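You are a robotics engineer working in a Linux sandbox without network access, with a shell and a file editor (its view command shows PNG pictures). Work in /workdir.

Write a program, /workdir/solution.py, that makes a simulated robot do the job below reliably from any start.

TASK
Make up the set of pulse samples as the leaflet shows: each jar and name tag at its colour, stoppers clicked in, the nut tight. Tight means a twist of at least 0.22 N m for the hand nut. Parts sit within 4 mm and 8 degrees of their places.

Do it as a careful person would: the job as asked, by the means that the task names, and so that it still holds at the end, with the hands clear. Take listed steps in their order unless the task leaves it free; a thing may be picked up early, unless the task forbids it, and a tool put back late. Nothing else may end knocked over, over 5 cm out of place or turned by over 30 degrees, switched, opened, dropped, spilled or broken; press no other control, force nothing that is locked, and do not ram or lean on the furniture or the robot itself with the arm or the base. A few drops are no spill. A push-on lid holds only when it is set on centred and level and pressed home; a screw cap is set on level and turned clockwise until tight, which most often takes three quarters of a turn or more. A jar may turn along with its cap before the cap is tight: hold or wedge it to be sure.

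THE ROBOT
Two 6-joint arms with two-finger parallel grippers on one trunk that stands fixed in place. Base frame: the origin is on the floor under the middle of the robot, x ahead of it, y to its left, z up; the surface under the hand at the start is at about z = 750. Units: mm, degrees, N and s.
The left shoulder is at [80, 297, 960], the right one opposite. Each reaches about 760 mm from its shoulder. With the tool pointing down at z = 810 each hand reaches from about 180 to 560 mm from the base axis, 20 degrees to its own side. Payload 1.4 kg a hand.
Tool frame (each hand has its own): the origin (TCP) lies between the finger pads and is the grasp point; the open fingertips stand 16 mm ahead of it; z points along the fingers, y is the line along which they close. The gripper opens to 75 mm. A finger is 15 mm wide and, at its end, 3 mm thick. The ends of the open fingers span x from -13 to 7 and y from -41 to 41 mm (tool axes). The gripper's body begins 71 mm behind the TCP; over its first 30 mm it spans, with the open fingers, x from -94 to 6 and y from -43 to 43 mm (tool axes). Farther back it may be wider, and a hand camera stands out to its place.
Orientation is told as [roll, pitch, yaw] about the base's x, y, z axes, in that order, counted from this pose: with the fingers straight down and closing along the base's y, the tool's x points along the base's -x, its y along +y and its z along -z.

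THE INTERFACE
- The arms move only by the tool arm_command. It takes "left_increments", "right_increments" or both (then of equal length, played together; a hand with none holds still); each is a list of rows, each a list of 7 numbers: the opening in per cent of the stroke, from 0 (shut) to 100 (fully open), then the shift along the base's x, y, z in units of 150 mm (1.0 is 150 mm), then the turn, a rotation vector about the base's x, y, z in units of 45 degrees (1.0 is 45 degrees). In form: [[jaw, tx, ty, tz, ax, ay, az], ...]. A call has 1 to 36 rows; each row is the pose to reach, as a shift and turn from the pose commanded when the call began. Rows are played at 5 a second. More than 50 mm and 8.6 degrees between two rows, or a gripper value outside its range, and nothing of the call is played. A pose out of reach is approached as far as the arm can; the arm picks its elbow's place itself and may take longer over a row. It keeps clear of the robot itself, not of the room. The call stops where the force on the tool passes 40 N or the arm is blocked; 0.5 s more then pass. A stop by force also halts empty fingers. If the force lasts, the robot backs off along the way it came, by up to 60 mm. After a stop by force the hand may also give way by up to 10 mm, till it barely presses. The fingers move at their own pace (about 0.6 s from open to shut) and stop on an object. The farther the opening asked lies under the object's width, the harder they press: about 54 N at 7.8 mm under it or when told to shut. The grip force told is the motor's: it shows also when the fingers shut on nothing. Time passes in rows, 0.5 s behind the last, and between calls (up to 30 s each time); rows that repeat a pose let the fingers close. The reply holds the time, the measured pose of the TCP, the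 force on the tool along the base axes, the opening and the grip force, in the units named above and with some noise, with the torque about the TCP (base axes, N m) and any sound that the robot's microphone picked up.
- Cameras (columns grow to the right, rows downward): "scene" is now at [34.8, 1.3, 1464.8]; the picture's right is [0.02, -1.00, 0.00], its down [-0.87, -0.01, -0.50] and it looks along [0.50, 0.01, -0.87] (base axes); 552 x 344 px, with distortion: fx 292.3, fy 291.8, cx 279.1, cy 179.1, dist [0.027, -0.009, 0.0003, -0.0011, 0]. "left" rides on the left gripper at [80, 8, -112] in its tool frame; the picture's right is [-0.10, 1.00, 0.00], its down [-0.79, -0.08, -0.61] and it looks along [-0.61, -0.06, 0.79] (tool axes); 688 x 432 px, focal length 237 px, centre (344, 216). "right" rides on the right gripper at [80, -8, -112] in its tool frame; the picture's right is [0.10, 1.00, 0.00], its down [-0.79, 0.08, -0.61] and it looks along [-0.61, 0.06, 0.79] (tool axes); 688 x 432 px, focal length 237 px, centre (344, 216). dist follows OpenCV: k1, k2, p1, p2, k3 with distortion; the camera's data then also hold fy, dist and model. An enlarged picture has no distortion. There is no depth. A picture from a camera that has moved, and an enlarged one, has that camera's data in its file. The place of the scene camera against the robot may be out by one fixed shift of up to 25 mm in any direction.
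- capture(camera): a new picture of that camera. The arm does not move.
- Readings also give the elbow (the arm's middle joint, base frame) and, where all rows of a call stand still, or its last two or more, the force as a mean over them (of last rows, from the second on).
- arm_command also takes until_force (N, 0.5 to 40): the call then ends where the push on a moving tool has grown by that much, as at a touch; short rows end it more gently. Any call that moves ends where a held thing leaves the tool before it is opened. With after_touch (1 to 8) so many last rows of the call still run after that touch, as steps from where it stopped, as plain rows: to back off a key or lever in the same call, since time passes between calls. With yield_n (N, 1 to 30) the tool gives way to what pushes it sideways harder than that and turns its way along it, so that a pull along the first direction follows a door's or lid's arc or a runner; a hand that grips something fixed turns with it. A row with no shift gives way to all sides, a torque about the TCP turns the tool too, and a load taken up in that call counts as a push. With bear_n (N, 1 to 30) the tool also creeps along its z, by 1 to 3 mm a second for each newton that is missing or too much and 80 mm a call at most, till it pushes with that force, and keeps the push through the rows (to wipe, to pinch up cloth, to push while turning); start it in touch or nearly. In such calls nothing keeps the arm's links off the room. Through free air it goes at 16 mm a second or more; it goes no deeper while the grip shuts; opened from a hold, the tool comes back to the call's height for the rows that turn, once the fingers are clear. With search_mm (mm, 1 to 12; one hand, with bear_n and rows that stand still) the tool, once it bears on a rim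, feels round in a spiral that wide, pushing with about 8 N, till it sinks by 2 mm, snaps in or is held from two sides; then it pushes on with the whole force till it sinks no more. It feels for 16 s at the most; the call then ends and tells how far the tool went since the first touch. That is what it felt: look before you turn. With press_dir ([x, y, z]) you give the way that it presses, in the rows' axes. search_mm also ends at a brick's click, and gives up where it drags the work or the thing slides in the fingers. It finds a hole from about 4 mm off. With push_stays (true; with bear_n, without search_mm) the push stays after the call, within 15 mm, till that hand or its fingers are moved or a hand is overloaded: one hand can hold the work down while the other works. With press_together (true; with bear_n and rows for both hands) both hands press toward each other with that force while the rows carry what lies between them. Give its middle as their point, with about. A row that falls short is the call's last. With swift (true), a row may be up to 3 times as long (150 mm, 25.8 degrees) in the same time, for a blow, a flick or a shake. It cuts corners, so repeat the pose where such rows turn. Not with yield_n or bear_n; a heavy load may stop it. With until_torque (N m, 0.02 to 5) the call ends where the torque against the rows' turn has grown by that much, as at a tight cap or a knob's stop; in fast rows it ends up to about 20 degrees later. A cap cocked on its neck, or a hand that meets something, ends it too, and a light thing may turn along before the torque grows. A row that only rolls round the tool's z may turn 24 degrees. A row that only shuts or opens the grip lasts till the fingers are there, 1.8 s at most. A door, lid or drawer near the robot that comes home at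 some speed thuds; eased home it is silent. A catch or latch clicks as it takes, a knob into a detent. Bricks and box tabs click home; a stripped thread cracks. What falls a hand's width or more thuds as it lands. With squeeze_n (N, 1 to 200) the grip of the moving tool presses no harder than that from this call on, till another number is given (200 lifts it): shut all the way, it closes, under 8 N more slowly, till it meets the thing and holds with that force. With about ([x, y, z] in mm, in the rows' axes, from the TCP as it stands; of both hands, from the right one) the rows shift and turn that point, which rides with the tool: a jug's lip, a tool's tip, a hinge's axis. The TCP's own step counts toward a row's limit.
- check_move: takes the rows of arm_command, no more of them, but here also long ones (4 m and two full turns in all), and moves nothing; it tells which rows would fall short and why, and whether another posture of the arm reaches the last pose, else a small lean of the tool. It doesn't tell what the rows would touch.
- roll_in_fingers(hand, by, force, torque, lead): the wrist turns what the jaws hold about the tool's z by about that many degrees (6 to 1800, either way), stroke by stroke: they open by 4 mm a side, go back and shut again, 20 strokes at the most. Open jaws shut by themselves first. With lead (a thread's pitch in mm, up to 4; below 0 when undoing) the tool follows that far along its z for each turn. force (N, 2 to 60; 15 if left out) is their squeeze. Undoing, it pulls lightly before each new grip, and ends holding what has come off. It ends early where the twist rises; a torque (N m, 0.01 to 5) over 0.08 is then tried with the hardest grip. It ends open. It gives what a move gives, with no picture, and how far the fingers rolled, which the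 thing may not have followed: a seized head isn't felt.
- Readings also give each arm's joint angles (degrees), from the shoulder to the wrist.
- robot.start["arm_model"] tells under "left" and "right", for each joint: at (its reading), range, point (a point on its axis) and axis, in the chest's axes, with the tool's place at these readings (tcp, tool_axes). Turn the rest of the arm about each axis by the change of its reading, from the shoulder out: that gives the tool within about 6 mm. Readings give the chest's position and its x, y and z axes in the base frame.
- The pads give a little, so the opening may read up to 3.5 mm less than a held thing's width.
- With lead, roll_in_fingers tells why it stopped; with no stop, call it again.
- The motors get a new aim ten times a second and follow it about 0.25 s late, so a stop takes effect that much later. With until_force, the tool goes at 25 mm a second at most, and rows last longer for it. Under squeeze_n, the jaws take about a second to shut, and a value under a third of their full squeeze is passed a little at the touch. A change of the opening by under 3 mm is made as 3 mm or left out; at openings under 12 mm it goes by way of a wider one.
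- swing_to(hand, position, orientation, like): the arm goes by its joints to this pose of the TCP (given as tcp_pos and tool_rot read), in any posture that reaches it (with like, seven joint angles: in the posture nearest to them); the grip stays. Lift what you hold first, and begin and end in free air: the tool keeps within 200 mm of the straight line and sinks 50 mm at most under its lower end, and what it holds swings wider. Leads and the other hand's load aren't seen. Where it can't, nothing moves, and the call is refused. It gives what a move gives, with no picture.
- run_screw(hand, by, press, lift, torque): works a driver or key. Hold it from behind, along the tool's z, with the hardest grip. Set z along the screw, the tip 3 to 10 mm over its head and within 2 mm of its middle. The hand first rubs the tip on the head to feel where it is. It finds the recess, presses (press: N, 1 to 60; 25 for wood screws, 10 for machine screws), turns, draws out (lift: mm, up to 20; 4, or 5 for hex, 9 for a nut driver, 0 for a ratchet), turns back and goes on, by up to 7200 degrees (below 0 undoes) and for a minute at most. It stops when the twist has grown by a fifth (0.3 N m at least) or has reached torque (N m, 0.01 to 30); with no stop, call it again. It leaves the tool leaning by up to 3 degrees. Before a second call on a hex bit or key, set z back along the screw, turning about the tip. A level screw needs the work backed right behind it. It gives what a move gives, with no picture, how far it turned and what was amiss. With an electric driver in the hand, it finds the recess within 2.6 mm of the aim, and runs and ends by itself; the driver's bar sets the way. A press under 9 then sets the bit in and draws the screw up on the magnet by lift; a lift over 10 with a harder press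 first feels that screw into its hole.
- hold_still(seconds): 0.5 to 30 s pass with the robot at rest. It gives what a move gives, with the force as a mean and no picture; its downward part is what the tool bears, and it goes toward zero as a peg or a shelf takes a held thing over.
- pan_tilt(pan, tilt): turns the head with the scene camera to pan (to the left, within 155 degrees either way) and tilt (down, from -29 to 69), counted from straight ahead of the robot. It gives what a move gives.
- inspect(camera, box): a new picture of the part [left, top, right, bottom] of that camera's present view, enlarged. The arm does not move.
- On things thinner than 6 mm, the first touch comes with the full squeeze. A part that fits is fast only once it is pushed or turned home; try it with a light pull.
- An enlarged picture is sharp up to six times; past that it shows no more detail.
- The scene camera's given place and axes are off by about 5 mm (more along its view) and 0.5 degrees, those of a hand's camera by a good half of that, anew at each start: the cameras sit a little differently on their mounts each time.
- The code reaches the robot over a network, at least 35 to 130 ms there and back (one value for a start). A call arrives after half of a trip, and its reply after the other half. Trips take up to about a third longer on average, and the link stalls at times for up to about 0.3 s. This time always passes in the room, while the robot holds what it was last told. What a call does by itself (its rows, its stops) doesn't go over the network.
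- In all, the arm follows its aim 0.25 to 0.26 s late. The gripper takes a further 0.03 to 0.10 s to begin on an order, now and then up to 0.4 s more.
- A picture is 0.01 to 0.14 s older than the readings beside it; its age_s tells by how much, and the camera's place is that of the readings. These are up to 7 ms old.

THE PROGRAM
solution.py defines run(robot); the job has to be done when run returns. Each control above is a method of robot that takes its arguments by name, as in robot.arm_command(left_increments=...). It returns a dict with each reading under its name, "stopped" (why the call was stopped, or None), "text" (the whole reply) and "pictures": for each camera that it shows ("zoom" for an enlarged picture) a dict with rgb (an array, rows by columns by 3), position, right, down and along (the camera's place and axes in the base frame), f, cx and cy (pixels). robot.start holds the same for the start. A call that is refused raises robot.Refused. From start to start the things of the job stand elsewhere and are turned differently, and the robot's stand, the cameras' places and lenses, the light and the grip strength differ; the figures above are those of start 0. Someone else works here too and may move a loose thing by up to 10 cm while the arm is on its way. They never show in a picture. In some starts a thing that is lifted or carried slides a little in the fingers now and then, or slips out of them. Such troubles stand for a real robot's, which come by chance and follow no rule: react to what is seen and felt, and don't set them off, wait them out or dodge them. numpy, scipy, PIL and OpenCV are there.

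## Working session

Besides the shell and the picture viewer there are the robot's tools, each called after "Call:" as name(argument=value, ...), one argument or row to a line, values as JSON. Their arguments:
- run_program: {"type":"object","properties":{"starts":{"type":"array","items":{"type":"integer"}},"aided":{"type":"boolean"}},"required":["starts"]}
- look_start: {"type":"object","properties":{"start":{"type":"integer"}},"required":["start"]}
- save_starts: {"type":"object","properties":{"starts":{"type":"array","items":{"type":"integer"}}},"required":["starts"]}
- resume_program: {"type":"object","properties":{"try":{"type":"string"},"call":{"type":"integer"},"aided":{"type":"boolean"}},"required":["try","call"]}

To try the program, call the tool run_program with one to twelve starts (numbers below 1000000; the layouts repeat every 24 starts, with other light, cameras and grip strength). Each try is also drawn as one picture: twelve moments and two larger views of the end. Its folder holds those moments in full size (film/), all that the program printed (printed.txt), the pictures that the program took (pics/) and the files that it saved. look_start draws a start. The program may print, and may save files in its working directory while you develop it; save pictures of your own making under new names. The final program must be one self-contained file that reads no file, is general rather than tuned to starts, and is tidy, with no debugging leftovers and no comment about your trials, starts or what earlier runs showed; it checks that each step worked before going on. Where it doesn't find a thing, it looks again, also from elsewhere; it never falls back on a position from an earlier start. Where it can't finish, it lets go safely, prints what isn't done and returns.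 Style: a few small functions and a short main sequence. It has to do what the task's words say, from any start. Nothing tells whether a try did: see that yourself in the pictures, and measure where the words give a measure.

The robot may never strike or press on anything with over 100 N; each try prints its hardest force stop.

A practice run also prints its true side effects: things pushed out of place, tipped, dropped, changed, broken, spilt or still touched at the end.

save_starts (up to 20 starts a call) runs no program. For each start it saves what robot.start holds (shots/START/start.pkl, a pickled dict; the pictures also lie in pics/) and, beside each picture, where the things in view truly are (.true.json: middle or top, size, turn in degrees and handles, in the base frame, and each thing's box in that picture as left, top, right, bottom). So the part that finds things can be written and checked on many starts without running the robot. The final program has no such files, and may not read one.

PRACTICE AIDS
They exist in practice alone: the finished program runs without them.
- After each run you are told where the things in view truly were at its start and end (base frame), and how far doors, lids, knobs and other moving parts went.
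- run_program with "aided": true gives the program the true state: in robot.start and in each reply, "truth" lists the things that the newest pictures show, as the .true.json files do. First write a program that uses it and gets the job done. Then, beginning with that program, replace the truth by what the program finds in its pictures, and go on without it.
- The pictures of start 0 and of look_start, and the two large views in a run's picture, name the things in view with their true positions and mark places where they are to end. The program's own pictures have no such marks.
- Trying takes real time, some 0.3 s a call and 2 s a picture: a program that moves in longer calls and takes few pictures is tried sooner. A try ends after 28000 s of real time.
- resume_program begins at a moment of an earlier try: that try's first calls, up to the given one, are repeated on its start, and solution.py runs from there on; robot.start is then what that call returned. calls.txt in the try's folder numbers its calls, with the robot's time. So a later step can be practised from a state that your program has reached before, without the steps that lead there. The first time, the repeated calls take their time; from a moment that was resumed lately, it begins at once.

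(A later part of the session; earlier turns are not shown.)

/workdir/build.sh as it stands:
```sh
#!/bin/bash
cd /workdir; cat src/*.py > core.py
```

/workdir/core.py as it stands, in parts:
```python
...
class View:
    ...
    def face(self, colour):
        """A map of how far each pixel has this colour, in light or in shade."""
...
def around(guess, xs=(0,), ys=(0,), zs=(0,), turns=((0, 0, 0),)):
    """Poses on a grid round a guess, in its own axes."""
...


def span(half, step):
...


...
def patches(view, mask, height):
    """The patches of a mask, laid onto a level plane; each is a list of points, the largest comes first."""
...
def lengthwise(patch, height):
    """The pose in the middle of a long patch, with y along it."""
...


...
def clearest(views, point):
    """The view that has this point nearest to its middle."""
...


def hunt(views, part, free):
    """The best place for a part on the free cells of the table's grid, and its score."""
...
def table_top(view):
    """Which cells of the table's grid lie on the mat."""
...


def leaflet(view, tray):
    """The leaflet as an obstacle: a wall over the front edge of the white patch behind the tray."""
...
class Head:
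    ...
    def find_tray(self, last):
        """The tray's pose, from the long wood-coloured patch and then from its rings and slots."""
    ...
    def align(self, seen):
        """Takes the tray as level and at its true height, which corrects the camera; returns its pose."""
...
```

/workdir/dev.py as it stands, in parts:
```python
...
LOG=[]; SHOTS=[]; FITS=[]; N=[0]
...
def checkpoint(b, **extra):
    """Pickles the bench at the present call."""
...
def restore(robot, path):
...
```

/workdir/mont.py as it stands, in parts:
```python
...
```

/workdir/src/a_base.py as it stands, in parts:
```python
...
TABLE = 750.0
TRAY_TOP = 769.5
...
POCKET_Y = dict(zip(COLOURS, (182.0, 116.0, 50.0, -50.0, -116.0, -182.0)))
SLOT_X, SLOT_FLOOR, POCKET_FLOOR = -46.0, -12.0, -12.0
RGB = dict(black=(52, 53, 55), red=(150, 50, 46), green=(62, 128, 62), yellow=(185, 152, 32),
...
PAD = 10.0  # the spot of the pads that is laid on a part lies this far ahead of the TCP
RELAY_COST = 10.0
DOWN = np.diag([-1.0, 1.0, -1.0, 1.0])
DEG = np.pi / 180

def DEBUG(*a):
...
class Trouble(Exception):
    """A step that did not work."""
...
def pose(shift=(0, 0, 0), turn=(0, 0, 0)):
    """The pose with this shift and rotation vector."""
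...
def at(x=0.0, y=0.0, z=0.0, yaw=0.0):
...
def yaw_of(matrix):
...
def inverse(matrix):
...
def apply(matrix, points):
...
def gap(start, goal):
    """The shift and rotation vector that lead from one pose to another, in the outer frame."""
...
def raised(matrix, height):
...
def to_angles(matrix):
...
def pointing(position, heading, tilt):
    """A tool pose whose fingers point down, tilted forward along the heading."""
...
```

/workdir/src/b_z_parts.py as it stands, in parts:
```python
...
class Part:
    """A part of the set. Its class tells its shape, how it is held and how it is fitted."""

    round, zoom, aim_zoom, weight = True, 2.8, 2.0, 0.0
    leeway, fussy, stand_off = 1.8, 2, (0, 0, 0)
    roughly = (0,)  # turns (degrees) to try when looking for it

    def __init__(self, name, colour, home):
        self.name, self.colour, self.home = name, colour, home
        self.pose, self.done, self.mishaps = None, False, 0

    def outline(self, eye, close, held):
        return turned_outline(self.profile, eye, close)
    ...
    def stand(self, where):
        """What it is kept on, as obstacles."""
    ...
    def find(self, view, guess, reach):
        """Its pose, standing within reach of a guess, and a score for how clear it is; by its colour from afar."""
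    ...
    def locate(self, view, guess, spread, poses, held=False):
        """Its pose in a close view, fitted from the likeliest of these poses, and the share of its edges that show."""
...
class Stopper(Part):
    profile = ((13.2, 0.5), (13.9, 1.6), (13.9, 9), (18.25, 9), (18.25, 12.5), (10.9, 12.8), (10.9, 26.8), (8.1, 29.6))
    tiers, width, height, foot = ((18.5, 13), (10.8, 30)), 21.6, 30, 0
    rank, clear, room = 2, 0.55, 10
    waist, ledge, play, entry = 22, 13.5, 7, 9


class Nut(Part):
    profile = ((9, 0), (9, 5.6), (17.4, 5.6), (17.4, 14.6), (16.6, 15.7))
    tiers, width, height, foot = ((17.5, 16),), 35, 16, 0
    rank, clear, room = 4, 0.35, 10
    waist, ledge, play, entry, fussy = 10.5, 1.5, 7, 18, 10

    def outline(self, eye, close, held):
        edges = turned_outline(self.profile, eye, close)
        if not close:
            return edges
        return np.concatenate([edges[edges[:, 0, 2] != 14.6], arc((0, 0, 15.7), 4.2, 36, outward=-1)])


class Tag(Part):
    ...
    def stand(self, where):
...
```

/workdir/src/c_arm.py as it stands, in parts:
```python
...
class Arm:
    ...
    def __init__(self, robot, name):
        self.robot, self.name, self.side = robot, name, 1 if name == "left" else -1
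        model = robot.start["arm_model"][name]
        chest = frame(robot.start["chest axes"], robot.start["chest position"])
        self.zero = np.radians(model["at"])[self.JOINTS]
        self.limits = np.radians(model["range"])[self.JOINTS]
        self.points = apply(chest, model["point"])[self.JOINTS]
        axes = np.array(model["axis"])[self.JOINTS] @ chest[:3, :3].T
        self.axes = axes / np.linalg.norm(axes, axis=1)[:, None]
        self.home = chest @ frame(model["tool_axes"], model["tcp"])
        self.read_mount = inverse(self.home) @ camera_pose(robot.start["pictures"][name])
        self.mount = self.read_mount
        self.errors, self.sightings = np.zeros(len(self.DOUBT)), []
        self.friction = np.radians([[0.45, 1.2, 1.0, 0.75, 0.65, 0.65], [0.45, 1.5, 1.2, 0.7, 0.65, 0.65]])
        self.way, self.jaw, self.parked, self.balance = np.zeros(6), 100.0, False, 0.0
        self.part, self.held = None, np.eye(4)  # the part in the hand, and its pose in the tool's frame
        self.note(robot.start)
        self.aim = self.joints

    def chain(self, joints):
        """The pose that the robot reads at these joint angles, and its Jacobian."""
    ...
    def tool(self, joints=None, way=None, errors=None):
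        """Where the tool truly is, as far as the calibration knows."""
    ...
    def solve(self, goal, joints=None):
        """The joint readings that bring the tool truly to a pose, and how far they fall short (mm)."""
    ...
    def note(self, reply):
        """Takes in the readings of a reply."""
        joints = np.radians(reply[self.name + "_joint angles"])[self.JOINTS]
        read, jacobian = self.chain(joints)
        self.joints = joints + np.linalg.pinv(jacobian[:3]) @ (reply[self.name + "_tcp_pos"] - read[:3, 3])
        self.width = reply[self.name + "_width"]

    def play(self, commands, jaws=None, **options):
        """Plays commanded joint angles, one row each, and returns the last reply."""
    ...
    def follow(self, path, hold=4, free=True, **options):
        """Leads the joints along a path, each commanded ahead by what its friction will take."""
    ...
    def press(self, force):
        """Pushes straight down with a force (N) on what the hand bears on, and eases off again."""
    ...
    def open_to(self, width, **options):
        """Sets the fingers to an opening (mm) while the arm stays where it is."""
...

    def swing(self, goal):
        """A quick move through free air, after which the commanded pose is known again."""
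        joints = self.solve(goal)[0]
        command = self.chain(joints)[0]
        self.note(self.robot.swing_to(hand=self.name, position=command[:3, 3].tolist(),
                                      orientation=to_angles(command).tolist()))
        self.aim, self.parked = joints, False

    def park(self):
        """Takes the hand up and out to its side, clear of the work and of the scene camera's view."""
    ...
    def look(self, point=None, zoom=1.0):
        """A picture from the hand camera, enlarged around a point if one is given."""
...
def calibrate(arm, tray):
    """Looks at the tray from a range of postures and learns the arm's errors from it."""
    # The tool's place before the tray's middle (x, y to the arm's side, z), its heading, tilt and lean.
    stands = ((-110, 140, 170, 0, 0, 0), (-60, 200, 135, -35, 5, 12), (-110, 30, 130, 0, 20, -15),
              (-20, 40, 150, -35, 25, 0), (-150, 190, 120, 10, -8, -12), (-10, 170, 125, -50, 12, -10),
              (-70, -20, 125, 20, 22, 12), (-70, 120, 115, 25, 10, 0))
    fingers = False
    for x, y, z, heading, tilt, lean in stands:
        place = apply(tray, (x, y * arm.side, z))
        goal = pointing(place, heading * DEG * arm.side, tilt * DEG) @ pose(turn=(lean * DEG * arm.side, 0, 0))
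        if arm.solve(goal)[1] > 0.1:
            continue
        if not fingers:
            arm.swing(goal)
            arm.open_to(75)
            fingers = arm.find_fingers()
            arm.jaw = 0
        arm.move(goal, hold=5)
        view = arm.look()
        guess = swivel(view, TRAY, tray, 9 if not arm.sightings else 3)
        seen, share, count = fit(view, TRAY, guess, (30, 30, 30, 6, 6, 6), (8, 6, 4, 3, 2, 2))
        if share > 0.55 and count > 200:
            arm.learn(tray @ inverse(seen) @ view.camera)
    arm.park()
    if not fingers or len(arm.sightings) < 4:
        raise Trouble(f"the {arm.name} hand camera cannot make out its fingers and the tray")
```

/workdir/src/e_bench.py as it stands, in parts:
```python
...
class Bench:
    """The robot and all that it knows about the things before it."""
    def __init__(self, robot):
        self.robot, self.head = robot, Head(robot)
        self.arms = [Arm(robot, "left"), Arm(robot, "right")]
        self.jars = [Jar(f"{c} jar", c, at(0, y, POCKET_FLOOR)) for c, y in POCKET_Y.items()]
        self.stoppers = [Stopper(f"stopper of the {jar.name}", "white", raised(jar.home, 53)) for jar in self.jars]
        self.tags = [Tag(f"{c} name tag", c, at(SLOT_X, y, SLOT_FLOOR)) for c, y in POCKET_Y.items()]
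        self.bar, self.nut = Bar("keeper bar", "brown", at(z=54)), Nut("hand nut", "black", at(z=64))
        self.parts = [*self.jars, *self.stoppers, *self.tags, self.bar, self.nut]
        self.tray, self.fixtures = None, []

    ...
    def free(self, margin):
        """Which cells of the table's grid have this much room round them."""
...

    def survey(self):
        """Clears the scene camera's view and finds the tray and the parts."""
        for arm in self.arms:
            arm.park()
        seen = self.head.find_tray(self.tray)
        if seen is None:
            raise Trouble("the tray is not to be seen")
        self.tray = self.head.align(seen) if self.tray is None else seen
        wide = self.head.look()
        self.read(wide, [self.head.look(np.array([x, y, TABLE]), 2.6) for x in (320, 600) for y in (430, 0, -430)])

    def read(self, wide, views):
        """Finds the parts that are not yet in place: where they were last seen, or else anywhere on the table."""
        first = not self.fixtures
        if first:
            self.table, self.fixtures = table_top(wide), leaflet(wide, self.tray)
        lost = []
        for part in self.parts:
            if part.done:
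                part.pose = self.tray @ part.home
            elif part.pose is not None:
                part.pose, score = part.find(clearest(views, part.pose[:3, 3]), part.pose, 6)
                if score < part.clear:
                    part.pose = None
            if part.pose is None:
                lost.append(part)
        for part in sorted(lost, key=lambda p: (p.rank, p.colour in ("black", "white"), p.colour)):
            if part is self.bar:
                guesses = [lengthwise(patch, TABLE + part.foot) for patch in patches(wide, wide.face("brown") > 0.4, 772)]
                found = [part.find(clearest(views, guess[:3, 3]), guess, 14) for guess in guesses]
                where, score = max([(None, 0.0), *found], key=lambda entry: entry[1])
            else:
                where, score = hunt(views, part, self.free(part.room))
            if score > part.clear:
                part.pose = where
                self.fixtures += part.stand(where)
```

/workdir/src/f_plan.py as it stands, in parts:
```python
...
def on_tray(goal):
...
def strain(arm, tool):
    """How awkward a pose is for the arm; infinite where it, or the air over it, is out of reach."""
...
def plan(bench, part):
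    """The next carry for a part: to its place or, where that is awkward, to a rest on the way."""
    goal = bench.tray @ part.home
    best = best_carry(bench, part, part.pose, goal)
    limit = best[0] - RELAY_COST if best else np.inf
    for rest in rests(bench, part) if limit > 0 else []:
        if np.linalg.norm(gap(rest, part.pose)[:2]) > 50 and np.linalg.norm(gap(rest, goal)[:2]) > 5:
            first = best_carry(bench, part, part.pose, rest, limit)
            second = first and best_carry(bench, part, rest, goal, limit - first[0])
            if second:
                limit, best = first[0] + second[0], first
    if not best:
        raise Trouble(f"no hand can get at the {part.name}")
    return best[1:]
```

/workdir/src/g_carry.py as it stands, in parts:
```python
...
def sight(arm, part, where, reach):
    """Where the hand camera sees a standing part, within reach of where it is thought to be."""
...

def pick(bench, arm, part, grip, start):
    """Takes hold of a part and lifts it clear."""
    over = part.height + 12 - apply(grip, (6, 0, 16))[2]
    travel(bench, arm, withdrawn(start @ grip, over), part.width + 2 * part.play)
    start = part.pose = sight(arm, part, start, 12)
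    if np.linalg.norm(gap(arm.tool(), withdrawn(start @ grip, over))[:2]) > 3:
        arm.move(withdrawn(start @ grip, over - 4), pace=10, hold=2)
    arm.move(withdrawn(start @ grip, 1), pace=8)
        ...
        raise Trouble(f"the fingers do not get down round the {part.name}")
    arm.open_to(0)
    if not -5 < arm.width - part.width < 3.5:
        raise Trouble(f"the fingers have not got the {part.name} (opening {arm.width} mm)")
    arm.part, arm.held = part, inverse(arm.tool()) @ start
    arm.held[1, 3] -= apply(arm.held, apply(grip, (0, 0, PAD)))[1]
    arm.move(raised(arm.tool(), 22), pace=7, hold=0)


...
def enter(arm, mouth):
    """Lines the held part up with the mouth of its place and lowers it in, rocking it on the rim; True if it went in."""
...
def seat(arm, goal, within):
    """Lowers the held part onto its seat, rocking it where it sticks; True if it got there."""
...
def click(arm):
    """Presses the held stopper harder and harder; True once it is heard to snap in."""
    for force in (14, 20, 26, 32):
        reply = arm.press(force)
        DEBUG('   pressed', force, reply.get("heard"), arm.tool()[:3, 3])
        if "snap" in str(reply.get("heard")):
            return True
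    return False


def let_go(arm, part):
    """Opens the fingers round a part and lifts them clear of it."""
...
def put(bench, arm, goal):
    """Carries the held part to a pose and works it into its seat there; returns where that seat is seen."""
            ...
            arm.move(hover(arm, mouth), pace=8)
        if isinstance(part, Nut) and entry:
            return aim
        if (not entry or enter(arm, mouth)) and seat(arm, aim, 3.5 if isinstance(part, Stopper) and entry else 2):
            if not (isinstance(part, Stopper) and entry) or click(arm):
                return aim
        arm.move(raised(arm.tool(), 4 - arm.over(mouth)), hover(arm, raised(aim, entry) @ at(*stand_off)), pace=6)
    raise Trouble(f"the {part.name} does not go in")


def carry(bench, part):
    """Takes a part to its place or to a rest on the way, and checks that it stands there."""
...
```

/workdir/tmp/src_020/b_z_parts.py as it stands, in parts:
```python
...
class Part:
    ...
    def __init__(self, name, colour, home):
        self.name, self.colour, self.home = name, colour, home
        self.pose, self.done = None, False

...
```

```bash
cd /workdir && rm -rf tmp/src_026 && cp -r src tmp/src_026 && python - <<'EOF'
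import re
def sub(path, old, new):
    s=open(path).read(); assert s.count(old)==1,(path,old,s.count(old)); open(path,'w').write(s.replace(old,new))
P='src/b_z_parts.py'
sub(P,'''    leeway, fussy, stand_off = 1.8, 2, (0, 0, 0)''','''    leeway, slack, fussy, stand_off = 1.8, 2, 2, (0, 0, 0)''')
sub(P,'''        self.pose, self.done, self.mishaps = None, False, 0''','''        self.pose, self.done = None, False''')
sub(P,'''    waist, ledge, play, entry = 22, 13.5, 7, 9''','''    waist, ledge, play, entry, slack = 22, 13.5, 7, 9, 3.5''')
sub(P,'''    profile = ((9, 0), (9, 5.6), (17.4, 5.6), (17.4, 14.6), (16.6, 15.7))''','''    profile = ((9, 0), (9, 5.6), (17.65, 5.6), (17.65, 14.6), (16.85, 15.7))''')
sub(P,'''    waist, ledge, play, entry, fussy = 10.5, 1.5, 7, 18, 10''','''    waist, ledge, play, entry, slack, fussy = 10.5, 1.5, 7, 10, 4, 10''')
A='src/c_arm.py'
sub(A,'''        self.part, self.held = None, np.eye(4)  # the part in the hand, and its pose in the tool's frame
''','''        self.part, self.held = None, np.eye(4)  # the part in the hand, and its pose in the tool's frame
        self.heard = ""
''')
sub(A,'''        self.width = reply[self.name + "_width"]
''','''        self.width = reply[self.name + "_width"]
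        self.heard += str(reply.get("heard") or "")
''')
sub(A,'''                self.aim = self.joints
                if "until''','''                self.swing(self.tool(), self.joints)
                if "until''')
sub(A,'''    def swing(self, goal):
        """A quick move through free air, after which the commanded pose is known again."""
        joints = self.solve(goal)[0]
        command = self.chain(joints)[0]
        self.note(self.robot.swing_to(hand=self.name, position=command[:3, 3].tolist(),
                                      orientation=to_angles(command).tolist()))
''','''    def swing(self, goal, like=None):
        """A quick move through free air, after which the commanded pose is known again."""
        joints = self.solve(goal, like)[0]
        command = self.chain(joints)[0]
        self.note(self.robot.swing_to(hand=self.name, position=command[:3, 3].tolist(),
                                      orientation=to_angles(command).tolist(),
                                      like=np.insert(joints / DEG, 2, 0).tolist()))
''')
sub(A,'''    fingers = False
    for x''','''    fingers, arm.sightings = False, []
    for x''')
sub(A,'''        if not fingers:
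            arm.swing(goal)
''','''        if not fingers:
            arm.swing(goal)
''')
E='src/e_bench.py'
s=open(E).read()
s=s[:s.index('    def survey(self):')]+'''    def survey(self):
        """Clears the scene camera's view and finds the tray and the parts."""
        for arm in self.arms:
            arm.park()
        seen = self.head.find_tray(self.tray)
        if seen is None:
            raise Trouble("the tray is not to be seen")
        first = self.tray is None
        self.tray = self.head.align(seen) if first else seen
        wide = self.head.look()
        if first:
            self.table, self.fixtures = table_top(wide), leaflet(wide, self.tray)
        views = [self.head.look(np.array([x, y, TABLE]), 2.6) for x in (320, 600) for y in (430, 0, -430)]
        for part in self.parts:
            if part.done:
                part.pose = self.tray @ part.home
            elif part.pose is not None:
                where, score = part.find(clearest(views, part.pose[:3, 3]), part.pose, 6)
                part.pose = where if score > part.clear else None
        self.search([wide], views)

    def look_around(self):
        """Looks for lost parts from other sides, with the hand cameras."""
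        for arm in self.arms:
            views = []
            for x, y, heading in ((330, 480, 10), (420, 300, -10), (360, 100, -25)):
                arm.swing(pointing((x, y * arm.side, 980), heading * DEG * arm.side, -10 * DEG))
                views.append(arm.look())
            arm.park()
            self.search(views, views)

    def search(self, wide_views, views):
        """Searches the whole table in these views for the parts whose place is not known."""
        lost = [part for part in self.parts if part.pose is None]
        for part in sorted(lost, key=lambda p: (p.rank, p.colour in ("black", "white"), p.colour)):
            if part is self.bar:
                guesses = [lengthwise(patch, TABLE + part.foot) for wide in wide_views
                           for patch in patches(wide, wide.face("brown") > 0.4, TABLE + 22)]
                found = [part.find(clearest(views, guess[:3, 3]), guess, 14) for guess in guesses]
                where, score = max([(None, 0.0), *found], key=lambda entry: entry[1])
            else:
                where, score = hunt(views, part, self.free(part.room))
            DEBUG('   search', part.name, round(score, 2), None if where is None else where[:3, 3])
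            if score > part.clear:
                part.pose = where
                self.fixtures += part.stand(where)


'''
s=s.replace('Nut("hand nut", "black", at(z=64))','Nut("hand nut", "black", at(z=BAR_TOP + 8))').replace('at(z=54))','at(z=BAR_TOP - 10))')
open(E,'w').write(s)
sub('src/a_base.py','SLOT_X, SLOT_FLOOR, POCKET_FLOOR = -46.0, -12.0, -12.0','SLOT_X, SLOT_FLOOR, POCKET_FLOOR, BAR_TOP = -46.0, -12.0, -12.0, 64.0')
F='src/f_plan.py'
sub(F,'''    if not best:
        raise Trouble(f"no hand can get at the {part.name}")
    return best[1:]''','''    return best and best[1:]''')
sub(F,'''"""The next carry for a part: to its place or, where that is awkward, to a rest on the way."""''','''"""The next carry for a part: to its place or, where that is awkward, to a rest on the way; None if there is none."""''')
G='src/g_carry.py'
sub(G,'''def pick(bench, arm, part, grip, start):
    """Takes hold of a part and lifts it clear."""
    over''','''def take_hold(bench, arm, part, grip, start):
    """Lowers the open fingers round a part and shuts them; returns where the part was seen."""
    over''')
sub(G,'''    arm.open_to(0)
    if not -5 < arm.width - part.width < 3.5:
        raise Trouble(f"the fingers have not got the {part.name} (opening {arm.width} mm)")
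    arm.part, arm.held = part, inverse(arm.tool()) @ start
''','''    shut(arm, part)
    return start


def shut(arm, part):
    arm.open_to(0)
    if not -5 < arm.width - part.width < 3.5:
        raise Trouble(f"the fingers have not got the {part.name} (opening {arm.width} mm)")


def pick(bench, arm, part, grip, start):
    """Takes hold of a part and lifts it clear."""
    start = take_hold(bench, arm, part, grip, start)
    arm.part, arm.held, arm.heard = part, inverse(arm.tool()) @ start, ""
''')
sub(G,'''        reply = arm.press(force)
        DEBUG('   pressed', force, reply.get("heard"), arm.tool()[:3, 3])
        if "snap" in str(reply.get("heard")):
            return True
    return False''','''        if "snap" not in arm.heard:
            arm.press(force)
            DEBUG('   pressed', force, arm.heard, arm.tool()[:3, 3])
    return "snap" in arm.heard''')
sub(G,'''        if isinstance(part, Nut) and entry:
            return aim
        if (not entry or enter(arm, mouth)) and seat(arm, aim, 3.5 if isinstance(part, Stopper) and entry else 2):
            if not (isinstance(part, Stopper) and entry) or click(arm):
                return aim
''','''        seated = (not entry or enter(arm, mouth)) and seat(arm, aim, part.slack)
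        if seated and (not (isinstance(part, Stopper) and entry) or click(arm)) or "snap" in arm.heard:
            return aim
''')
s=open(G).read()
s=s[:s.index('def carry(bench, part):')]+'''def carry(bench, part, arm, grip, start, goal):
    """Takes a part to a pose and checks that it stands there; where that fails, the part is put back."""
    DEBUG(part.name, arm.name, 'tilt', round(np.degrees(np.arccos(-grip[2, 2]))), start[:3, 3], '->', goal[:3, 3])
    try:
        pick(bench, arm, part, grip, start)
        part.pose = put(bench, arm, goal)
    except (Trouble, bench.robot.Refused):
        if arm.part and arm.width > part.width - 6:
            put(bench, arm, part.pose)
        raise
    finally:
        let_go(arm, part)
    if "snap" not in arm.heard:
        seen = sight(arm, part, part.pose, 4 if on_tray(goal) else 10)
        DEBUG("   rests", gap(part.pose, seen)[:3])
        part.pose = seen
    part.done = np.linalg.norm(gap(bench.tray @ part.home, part.pose)[:3]) < 7


'''
open(G,'w').write(s)
open('src/h_nut.py','w').write('''# ---------------------------------------------------------------- tightening

def sweep(arm, grip, where):
    """The headings, in clockwise order, from which an arm can hold the nut on its post."""
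    headings = arm.heading(where[:3, 3]) + np.radians(range(90, -91, -10))
    return [heading for heading in headings if strain(arm, at(*where[:3, 3], heading) @ grip) < 9]


def wind(arm, grip, where, heading, step, **options):
    """Takes the tool round the upright axis of a pose to a heading, by step degrees a row."""
    first, path, joints = yaw_of(arm.tool() @ inverse(grip)), [], arm.joints
    for turn in np.linspace(first, heading, int(abs(heading - first) / (step * DEG)) + 2)[1:]:
        joints = arm.solve(at(*where[:3, 3], turn) @ grip, joints)[0]
        path.append(joints)
    return arm.follow(path, **options)


def run_down(bench, arm, grip, first, last):
    """Turns the nut stroke by stroke; True once it sits on the bar and bears a twist well over the one asked for."""
    nut, resisted = bench.nut, False
    where = take_hold(bench, arm, nut, grip, at(*nut.pose[:3, 3], first))
    for _ in range(int(3600 * DEG / (first - last)) + 4):
        if resisted:
            reply = wind(arm, grip, where, first - 8 * DEG, 1, free=False)
        else:
            reply = wind(arm, grip, raised(where, -1), last, 8, free=False, until_torque=1.5 * TIGHT)
        tight = resisted and reply[arm.name + "_wrist_torque"][2] > 2 * TIGHT
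        resisted = bool(reply["stopped"])
        DEBUG('   stroke', round(yaw_of(arm.tool() @ inverse(grip)) / DEG), reply[arm.name + "_wrist_torque"], gap(where, arm.tool() @ inverse(grip))[:3])
        arm.open_to(nut.width + 2 * nut.play)
        wind(arm, grip, raised(where, 1), first, 8)
        view = arm.look(apply(where, (0, 0, nut.height / 2)), nut.zoom)
        seen, share = nut.locate(view, where, (0.5, 0.5, 5, 1, 1, 0.01), around(where, zs=span(4, 1)))
        if share > 0.5:
            where = at(*where[:2, 3], seen[2, 3], first)
            nut.home = at(z=seen[2, 3] - TRAY_TOP)
        DEBUG('   height', where[2, 3] - TRAY_TOP - BAR_TOP)
        if tight and where[2, 3] < TRAY_TOP + BAR_TOP + 3:
            return True
        shut(arm, nut)
    return False


def tighten(bench):
    """Screws the nut down with the arm that can turn it farthest."""
    grip = bench.nut.grip(15)
    arm, headings = max(((arm, sweep(arm, grip, bench.nut.pose)) for arm in bench.arms), key=lambda entry: len(entry[1]))
    if len(headings) < 4:
        raise Trouble("no hand can turn the nut")
    try:
        if not run_down(bench, arm, grip, headings[0], headings[-1]):
            raise Trouble("the nut does not get tight")
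    finally:
        let_go(arm, bench.nut)
    bench.tight = True


''')
sub(E,'''        self.tray, self.fixtures = None, []''','''        self.tray, self.table, self.fixtures, self.tight = None, None, [], False''')
sub('src/a_base.py','RELAY_COST = 10.0\n','RELAY_COST = 10.0\nTIGHT = 0.22  # N m\n')
open('src/i_main.py','w').write('''# ---------------------------------------------------------------- the job

def prepare(bench):
    """Finds the tray and the parts, and calibrates both arms."""
    bench.survey()
    tray = bench.tray
    for arm in bench.arms:
        calibrate(arm, tray)
    bench.survey()
    if np.linalg.norm(gap(tray, bench.tray)[:3]) > 4:
        raise Trouble("the tray has been moved")


def line_up(bench, parts):
    """The parts that are still to be fitted, the nearest first; the stoppers, all alike, go to the jars in that order."""
    def remoteness(where):
        return np.inf if where is None else min(np.linalg.norm(where[:2, 3] - arm.points[0, :2]) for arm in bench.arms)

    todo = [part for part in parts if not part.done]
    if parts is bench.stoppers:
        for part, where in zip(todo[::-1], sorted((part.pose for part in todo), key=remoteness)):
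            part.pose = where
    return sorted(todo, key=lambda part: remoteness(part.pose))


def fit_next(bench, parts):
    """Fits the first of these parts that a hand can get at, by way of a rest where need be."""
    for part in line_up(bench, parts):
        for _ in range(3):
            way = part.pose is not None and plan(bench, part)
            if way:
                carry(bench, part, *way)
            if part.done:
                return
            if not way:
                break
    bench.look_around()
    raise Trouble("no way found to fit: " + ", ".join(part.name for part in parts if not part.done))


def persist(bench, step, *arguments):
    """Does a step; after a failure it looks over the bench anew and tries again."""
    for attempt in range(6):
        try:
            if attempt:
                bench.survey()
            return step(bench, *arguments)
        except (Trouble, bench.robot.Refused) as trouble:
            print("Setback:", trouble)
            DEBUG("SETBACK", trouble)
    raise Trouble("too many setbacks")


def run(robot):
    bench = Bench(robot)
    try:
        persist(bench, prepare)
        for parts in (bench.jars, bench.stoppers, bench.tags, [bench.bar], [bench.nut]):
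            while not all(part.done for part in parts):
                persist(bench, fit_next, parts)
        persist(bench, tighten)
    except Trouble:
        print("Not done:", ", ".join([part.name for part in bench.parts if not part.done] + ["tightening the nut"]))
    for arm in bench.arms:
        arm.park()
''')
EOF
./build.sh && python -c "import core" && cat tmp/plantest.py | head -40
```

```text
from data import *
import time
for n in map(int,sys.argv[1:]):
    b=state(n); t0=time.time(); out=[]
    L,R=b.arms
    far=lambda a,w: np.hypot(*(w[:2,3]-a.points[0,:2]))
    ps=sorted([p.pose for p in b.stoppers],key=lambda w:far(R,w))
    for p,w in zip(b.stoppers[::-1],ps): p.pose=w
    for p in sorted(b.jars,key=lambda p:far(L,p.pose))+b.stoppers[::-1]+b.tags+[b.bar,b.nut]:
        s=p.name[0] if not isinstance(p,Stopper) else 's'
        for k in range(3):
            try: arm,grip,st,goal=plan(b,p)
            except Trouble: s+='!FAIL'; p.pose=b.tray@p.home; break
            pts=gripper_points(p.width+2*p.play); sol=b.solids(p)
            cl=[]
            for w in (st,goal):
                d=distances(sol,apply(w@grip,pts)).min(0); d=np.sort(d)
                cl.append(d[int(w is goal and p is b.nut)])
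            tilt=np.degrees(np.arccos(-grip[2,2]))
            s+=f' {arm.name[0].upper()}{tilt:.0f}'+(f'({cl[0]:.0f},{cl[1]:.0f})' if min(cl)<4 else '')
            if p is b.bar: s+=f' lean{np.degrees(np.arcsin(abs(grip[2,1]))):.0f} y{(grip@at(z=PAD))[1,3]:.0f} tab{apply(st@grip,pts)[:,2].min()-TABLE:.1f}'
            p.pose=goal
            if np.linalg.norm(gap(goal,b.tray@p.home)[:3])<1: break
        out.append(s)
    print(n,'|'.join(out),f'{time.time()-t0:.0f}s',flush=True)
```

```bash
cd /workdir && python - <<'EOF'
def sub(path, old, new):
    s=open(path).read(); assert s.count(old)==1,(path,old,s.count(old)); open(path,'w').write(s.replace(old,new))
G='src/g_carry.py'
sub(G,'''    arm.part, arm.held, arm.heard = part, inverse(arm.tool()) @ start, ""
''','''    arm.part, arm.held = part, inverse(arm.tool()) @ start
''')
sub(G,'''    try:
        pick(bench, arm, part, grip, start)
        part.pose = put(bench, arm, goal)
    except (Trouble, bench.robot.Refused):
        if arm.part and arm.width > part.width - 6:
            put(bench, arm, part.pose)
        raise
    finally:
        let_go(arm, part)
    if "snap" not in arm.heard:
        seen = sight(arm, part, part.pose, 4 if on_tray(goal) else 10)
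        DEBUG("   rests", gap(part.pose, seen)[:3])
        part.pose = seen
    part.done = np.linalg.norm(gap(bench.tray @ part.home, part.pose)[:3]) < 7
''','''    arm.heard = ""
    try:
        pick(bench, arm, part, grip, start)
        part.pose = put(bench, arm, goal)
    except (Trouble, bench.robot.Refused) as trouble:
        DEBUG("FAILED", trouble)
        if arm.part and arm.width > part.width - 6 and "snap" not in arm.heard:
            put(bench, arm, part.pose)
        raise
    finally:
        part.done = "snap" in arm.heard
        let_go(arm, part)
    if not part.done:
        seen = sight(arm, part, part.pose, 4 if on_tray(goal) else 10)
        DEBUG("   rests", gap(part.pose, seen)[:3])
        part.pose, part.done = seen, np.linalg.norm(gap(bench.tray @ part.home, seen)[:3]) < 7
''')
M='src/i_main.py'
s=open(M).read()
a=s.index('def line_up'); b=s.index('def persist')
s=s[:a]+'''def line_up(bench, parts):
    """The parts still to be fitted, round ones the nearest first; the stoppers, all alike, are dealt out in that order."""
    def remoteness(where):
        return np.inf if where is None else min(np.linalg.norm(where[:2, 3] - arm.points[0, :2]) for arm in bench.arms)

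    todo = [part for part in parts if not part.done]
    if parts is bench.stoppers:
        for part, where in zip(todo[::-1], sorted((part.pose for part in todo), key=remoteness)):
            part.pose = where
    return sorted(todo, key=lambda part: remoteness(part.pose) if part.round else 0)


def fit_next(bench, parts):
    """Fits the first of these parts that a hand can get at, by way of a rest where need be."""
    if any(part.pose is None for part in bench.parts):
        bench.look_around()
    for part in line_up(bench, parts):
        for _ in range(3):
            way = part.pose is not None and not part.done and plan(bench, part)
            if way:
                carry(bench, part, *way)
        if part.done or way:
            return
    raise Trouble("not found or not in reach: " + ", ".join(part.name for part in parts if not part.done))


'''+s[b:]
s=s.replace('''        for _ in range(3):
            way = part.pose is not None and not part.done and plan(bench, part)
            if way:
                carry(bench, part, *way)
        if part.done or way:
            return
''','''        for _ in range(3):
            way = part.pose is not None and plan(bench, part)
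            if not way:
                break
            carry(bench, part, *way)
            if part.done:
                return
''')
s=s[:s.index('def run(robot)')]+'''def assemble(bench):
    for parts in (bench.jars, bench.stoppers, bench.tags, [bench.bar], [bench.nut]):
        while not all(part.done for part in parts):
            persist(bench, fit_next, parts)
    persist(bench, tighten)


def run(robot):
    bench = Bench(robot)
    try:
        persist(bench, prepare)
        assemble(bench)
    except Trouble:
        print("Not done:", ", ".join([part.name for part in bench.parts if not part.done] + ["tightening the nut"]))
    for arm in bench.arms:
        arm.park()
'''
open(M,'w').write(s)
EOF
./build.sh && python -c "import core" 
cat >> dev.py <<'EOF'

_persist=core.persist
def persist(bench,step,*a):
    r=_persist(bench,step,*a); checkpoint(bench); DEBUG(f'CHECKPOINT {N[0]} t={LOG[-1][3].get("time")}'); return r
core.persist=persist
def last_look(robot,bench=None):
    robot.inspect(camera='scene',box=[170,110,382,242])
@guarded
def full(robot):
    core.run(robot); last_look(robot)
def resumed(path):
    @guarded
    def run(robot):
        b,_=restore(robot,path)
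        try: core.assemble(b)
        except Trouble as e: print('gave up',e)
        for a in b.arms: a.park()
        last_look(robot)
    return run
EOF
cat > solution.py <<'EOF'
import sys; sys.path.insert(0,'/workdir')
from dev import full as run
EOF
cp solution.py tmp/sol_full.py; df -h /workdir | tail -1; du -sh runs
```

```text
/dev/vda        252G  2.9G   79G   4% /
1.3G	runs
```

Call:
run_program(
  starts=[96,97,98,99],
)

```text
start 96: the program ran to its end; ended at 1681 s after 684 calls; force stops 0; side effects: none; picture: runs/027_start96/film.png
truly, at the start (base frame, mm): black sample jar middle [562.0, 396.0, 781.0], turned -13.0 degrees; black name tag middle [535.0, 73.0, 772.0], turned -100.0 degrees; red sample jar middle [294.0, 300.0, 781.0], turned 163.0 degrees; red name tag middle [543.0, -168.0, 772.0], turned -86.0 degrees; green sample jar middle [560.0, 317.0, 781.0], turned -130.0 degrees; green name tag middle [546.0, 138.0, 772.0], turned -100.0 degrees; yellow sample jar middle [604.0, 558.0, 781.0], turned 9.0 degrees; yellow name tag middle [557.0, 203.0, 772.0], turned -100.0 degrees; white sample jar middle [454.0, 320.0, 781.0], turned -173.0 degrees; white name tag middle [533.0, -36.0, 772.0], turned -86.0 degrees; orange sample jar middle [395.0, 412.0, 781.0], turned -101.0 degrees; orange name tag middle [538.0, -102.0, 772.0], turned -86.0 degrees; keeper bar middle [621.0, 18.0, 769.0], turned -90.0 degrees; small stopper middle [404.0, -270.0, 765.0], turned 65.0 degrees; small stopper middle [408.0, -339.0, 765.0], turned 80.0 degrees; small stopper middle [481.0, -323.0, 765.0], turned 33.0 degrees
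truly, at the end (base frame, mm): black sample jar middle [461.0, 212.0, 789.0], turned -81.0 degrees; black name tag middle [415.0, 212.0, 776.0], turned -90.0 degrees; red sample jar middle [462.0, 146.0, 789.0], turned -174.0 degrees; red name tag middle [414.0, 146.0, 776.0], turned -90.0 degrees; green sample jar middle [460.0, 80.0, 789.0], turned 153.0 degrees; green name tag middle [414.0, 80.0, 776.0], turned -90.0 degrees; yellow sample jar middle [461.0, -21.0, 789.0], turned -100.0 degrees; yellow name tag middle [415.0, -20.0, 776.0], turned -90.0 degrees; white sample jar middle [460.0, -87.0, 789.0], turned 122.0 degrees; white name tag middle [415.0, -87.0, 776.0], turned -90.0 degrees; orange sample jar middle [461.0, -153.0, 789.0], turned -170.0 degrees; orange name tag middle [414.0, -152.0, 776.0], turned -90.0 degrees; keeper bar middle [461.0, 30.0, 829.0], turned -90.0 degrees; small stopper middle [461.0, -153.0, 826.0], turned 80.0 degrees; small stopper middle [460.0, -87.0, 826.0], turned 112.0 degrees; small stopper middle [461.0, -21.0, 826.0], turned 70.0 degrees
Setback: the yellow jar is not where it was
Setback: the fingers do not get down round the hand nut
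real 2310s calls 684

start 97: the program crashed; ended at 75 s after 53 calls; force stops 0; side effects: none; picture: runs/027_start97/film.png
truly, at the start (base frame, mm): black sample jar middle [431.0, 472.0, 781.0], turned -164.0 degrees; black name tag middle [539.0, 151.0, 772.0], turned -92.0 degrees; red sample jar middle [314.0, 271.0, 781.0], turned -141.0 degrees; red name tag middle [546.0, -96.0, 772.0], turned -89.0 degrees; green sample jar middle [464.0, 398.0, 781.0], turned -153.0 degrees; green name tag middle [542.0, 217.0, 772.0], turned -92.0 degrees; yellow sample jar middle [599.0, 534.0, 781.0], turned 170.0 degrees; yellow name tag middle [544.0, 283.0, 772.0], turned -92.0 degrees; white sample jar middle [326.0, 441.0, 781.0], turned -118.0 degrees; white name tag middle [545.0, 36.0, 772.0], turned -89.0 degrees; orange sample jar middle [290.0, 527.0, 781.0], turned -27.0 degrees; orange name tag middle [545.0, -30.0, 772.0], turned -89.0 degrees; keeper bar middle [613.0, 15.0, 769.0], turned -89.0 degrees; small stopper middle [297.0, -299.0, 765.0], turned 50.0 degrees; small stopper middle [472.0, -304.0, 765.0], turned -13.0 degrees; small stopper middle [354.0, -198.0, 765.0], turned 165.0 degrees
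truly, at the end (base frame, mm): black sample jar middle [431.0, 472.0, 781.0], turned -164.0 degrees; black name tag middle [539.0, 151.0, 772.0], turned -92.0 degrees; red sample jar middle [314.0, 271.0, 781.0], turned -141.0 degrees; red name tag middle [546.0, -96.0, 772.0], turned -89.0 degrees; green sample jar middle [464.0, 398.0, 781.0], turned -153.0 degrees; green name tag middle [542.0, 217.0, 772.0], turned -92.0 degrees; yellow sample jar middle [599.0, 534.0, 781.0], turned 170.0 degrees; yellow name tag middle [544.0, 283.0, 772.0], turned -92.0 degrees; white sample jar middle [326.0, 441.0, 781.0], turned -118.0 degrees; white name tag middle [545.0, 36.0, 772.0], turned -89.0 degrees; orange sample jar middle [290.0, 527.0, 781.0], turned -27.0 degrees; orange name tag middle [545.0, -30.0, 772.0], turned -89.0 degrees; keeper bar middle [613.0, 15.0, 769.0], turned -89.0 degrees; small stopper middle [472.0, -304.0, 765.0], turned -13.0 degrees; small stopper middle [354.0, -198.0, 765.0], turned 165.0 degrees; small stopper middle [378.0, -319.0, 765.0], turned -150.0 degrees
Setback: a move of the right arm fell short: out of reach
Setback: a move of the right arm fell short: out of reach
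Setback: a move of the right arm fell short: out of reach
Setback: a move of the right arm fell short: out of reach
Setback: a move of the right arm fell short: out of reach
Setback: a move of the right arm fell short: out of reach
Not done: black jar, red jar, green jar, yellow jar, white jar, orange jar, stopper of the black jar, stopper of the red jar, stopper of the green jar, stopper of the yellow jar, stopper of the white jar, stopper of the orange jar, black name tag, red name tag, green name tag, yellow name tag, white name tag, orange name tag, keeper bar, hand nut, tightening the nut
real 90s calls 53
Traceback (most recent call last):
  File "/workdir/dev.py", line 54, in run
    try: job(robot)
         ~~~^^^^^^^
  File "/workdir/dev.py", line 80, in full
    core.run(robot); last_look(robot)
    ~~~~~~~~^^^^^^^
  File "/workdir/core.py", line 1488, in run
    arm.park()
    ~~~~~~~~^^
  File "/workdir/core.py", line 829, in park
    self.move(self.nearest(raised(here, 920 - here[2, 3])), hold=0)
    ~~~~~~~~~^^^^^^^^^^^^^^^^^^^^^^^^^^^^^^^^^^^^^^^^^^^^^^^^^^^^^^
  File "/workdir/core.py", line 759, in move
    return self.follow(self.route(goals, pace), **options)
           ~~~~~~~~~~~^^^^^^^^^^^^^^^^^^^^^^^^^^^^^^^^^^^^
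  File "/workdir/core.py", line 734, in follow
    reply = self.play(commands + commands[-1:] * hold, **options)
  File "/workdir/core.py", line 710, in play
    raise Trouble(f"a move of the {self.name} arm fell short: {reply['stopped'] or 'out of reach'}")
core.Trouble: a move of the right arm fell short: out of reach

start 98: the program ran to its end; ended at 1849 s after 750 calls; force stops 0; side effects: none; picture: runs/027_start98/film.png
truly, at the start (base frame, mm): black sample jar middle [486.0, 386.0, 781.0], turned -95.0 degrees; black name tag middle [545.0, 86.0, 772.0], turned -90.0 degrees; red sample jar middle [344.0, 157.0, 781.0], turned -127.0 degrees; red name tag middle [559.0, -167.0, 772.0], turned -84.0 degrees; green sample jar middle [408.0, 316.0, 781.0], turned -152.0 degrees; green name tag middle [545.0, 152.0, 772.0], turned -90.0 degrees; yellow sample jar middle [415.0, 392.0, 781.0], turned 156.0 degrees; yellow name tag middle [545.0, 218.0, 772.0], turned -90.0 degrees; white sample jar middle [312.0, 387.0, 781.0], turned 34.0 degrees; white name tag middle [546.0, -35.0, 772.0], turned -84.0 degrees; orange sample jar middle [514.0, 455.0, 781.0], turned -160.0 degrees; orange name tag middle [552.0, -101.0, 772.0], turned -84.0 degrees; keeper bar middle [629.0, 19.0, 769.0], turned -88.0 degrees; small stopper middle [360.0, -326.0, 765.0], turned 166.0 degrees; small stopper middle [314.0, -449.0, 765.0], turned 53.0 degrees; small stopper middle [385.0, -248.0, 765.0], turned 76.0 degrees
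truly, at the end (base frame, mm): black sample jar middle [462.0, 210.0, 789.0], turned -165.0 degrees; black name tag middle [415.0, 212.0, 776.0], turned -90.0 degrees; red sample jar middle [462.0, 146.0, 789.0], turned -121.0 degrees; red name tag middle [415.0, 145.0, 776.0], turned -91.0 degrees; green sample jar middle [461.0, 79.0, 789.0], turned 132.0 degrees; green name tag middle [414.0, 80.0, 776.0], turned -91.0 degrees; yellow sample jar middle [460.0, -20.0, 789.0], turned 71.0 degrees; yellow name tag middle [415.0, -21.0, 776.0], turned -90.0 degrees; white sample jar middle [460.0, -86.0, 789.0], turned -75.0 degrees; white name tag middle [415.0, -87.0, 776.0], turned -90.0 degrees; orange sample jar middle [459.0, -153.0, 789.0], turned 78.0 degrees; orange name tag middle [414.0, -153.0, 776.0], turned -90.0 degrees; keeper bar middle [461.0, 29.0, 829.0], turned -90.0 degrees; small stopper middle [460.0, -86.0, 826.0], turned -160.0 degrees; small stopper middle [459.0, -153.0, 826.0], turned 121.0 degrees; small stopper middle [460.0, -20.0, 826.0], turned 103.0 degrees
Setback: the orange jar is not where it was
Setback: the tray is not where it was
real 2593s calls 750

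start 99: the program ran to its end; ended at 1603 s after 609 calls; force stops 0; side effects: none; picture: runs/027_start99/film.png
truly, at the start (base frame, mm): black sample jar middle [504.0, 417.0, 781.0], turned 171.0 degrees; black name tag middle [556.0, 69.0, 772.0], turned -84.0 degrees; red sample jar middle [297.0, 254.0, 781.0], turned 33.0 degrees; red name tag middle [542.0, -185.0, 772.0], turned -91.0 degrees; green sample jar middle [480.0, 343.0, 781.0], turned -167.0 degrees; green name tag middle [550.0, 135.0, 772.0], turned -84.0 degrees; yellow sample jar middle [615.0, 443.0, 781.0], turned -89.0 degrees; yellow name tag middle [543.0, 200.0, 772.0], turned -84.0 degrees; white sample jar middle [391.0, 414.0, 781.0], turned -23.0 degrees; white name tag middle [545.0, -53.0, 772.0], turned -91.0 degrees; orange sample jar middle [302.0, 422.0, 781.0], turned 147.0 degrees; orange name tag middle [544.0, -119.0, 772.0], turned -91.0 degrees; keeper bar middle [654.0, 24.0, 769.0], turned -92.0 degrees; small stopper middle [401.0, -238.0, 765.0], turned 10.0 degrees; small stopper middle [403.0, -422.0, 765.0], turned -85.0 degrees; small stopper middle [485.0, -330.0, 765.0], turned 67.0 degrees
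truly, at the end (base frame, mm): black sample jar middle [459.0, 213.0, 789.0], turned 99.0 degrees; black name tag middle [413.0, 212.0, 776.0], turned -90.0 degrees; red sample jar middle [460.0, 146.0, 789.0], turned 39.0 degrees; red name tag middle [413.0, 146.0, 776.0], turned -90.0 degrees; green sample jar middle [460.0, 81.0, 789.0], turned 114.0 degrees; green name tag middle [414.0, 81.0, 776.0], turned -90.0 degrees; yellow sample jar middle [460.0, -20.0, 789.0], turned -171.0 degrees; yellow name tag middle [414.0, -19.0, 776.0], turned -90.0 degrees; white sample jar middle [458.0, -85.0, 789.0], turned -100.0 degrees; white name tag middle [413.0, -86.0, 776.0], turned -90.0 degrees; orange sample jar middle [459.0, -151.0, 789.0], turned 44.0 degrees; orange name tag middle [414.0, -151.0, 776.0], turned -90.0 degrees; keeper bar middle [459.0, 32.0, 829.0], turned -89.0 degrees; small stopper middle [459.0, -151.0, 826.0], turned 22.0 degrees; small stopper middle [458.0, -85.0, 826.0], turned -38.0 degrees; small stopper middle [460.0, -20.0, 826.0], turned 106.0 degrees
real 2228s calls 609
```

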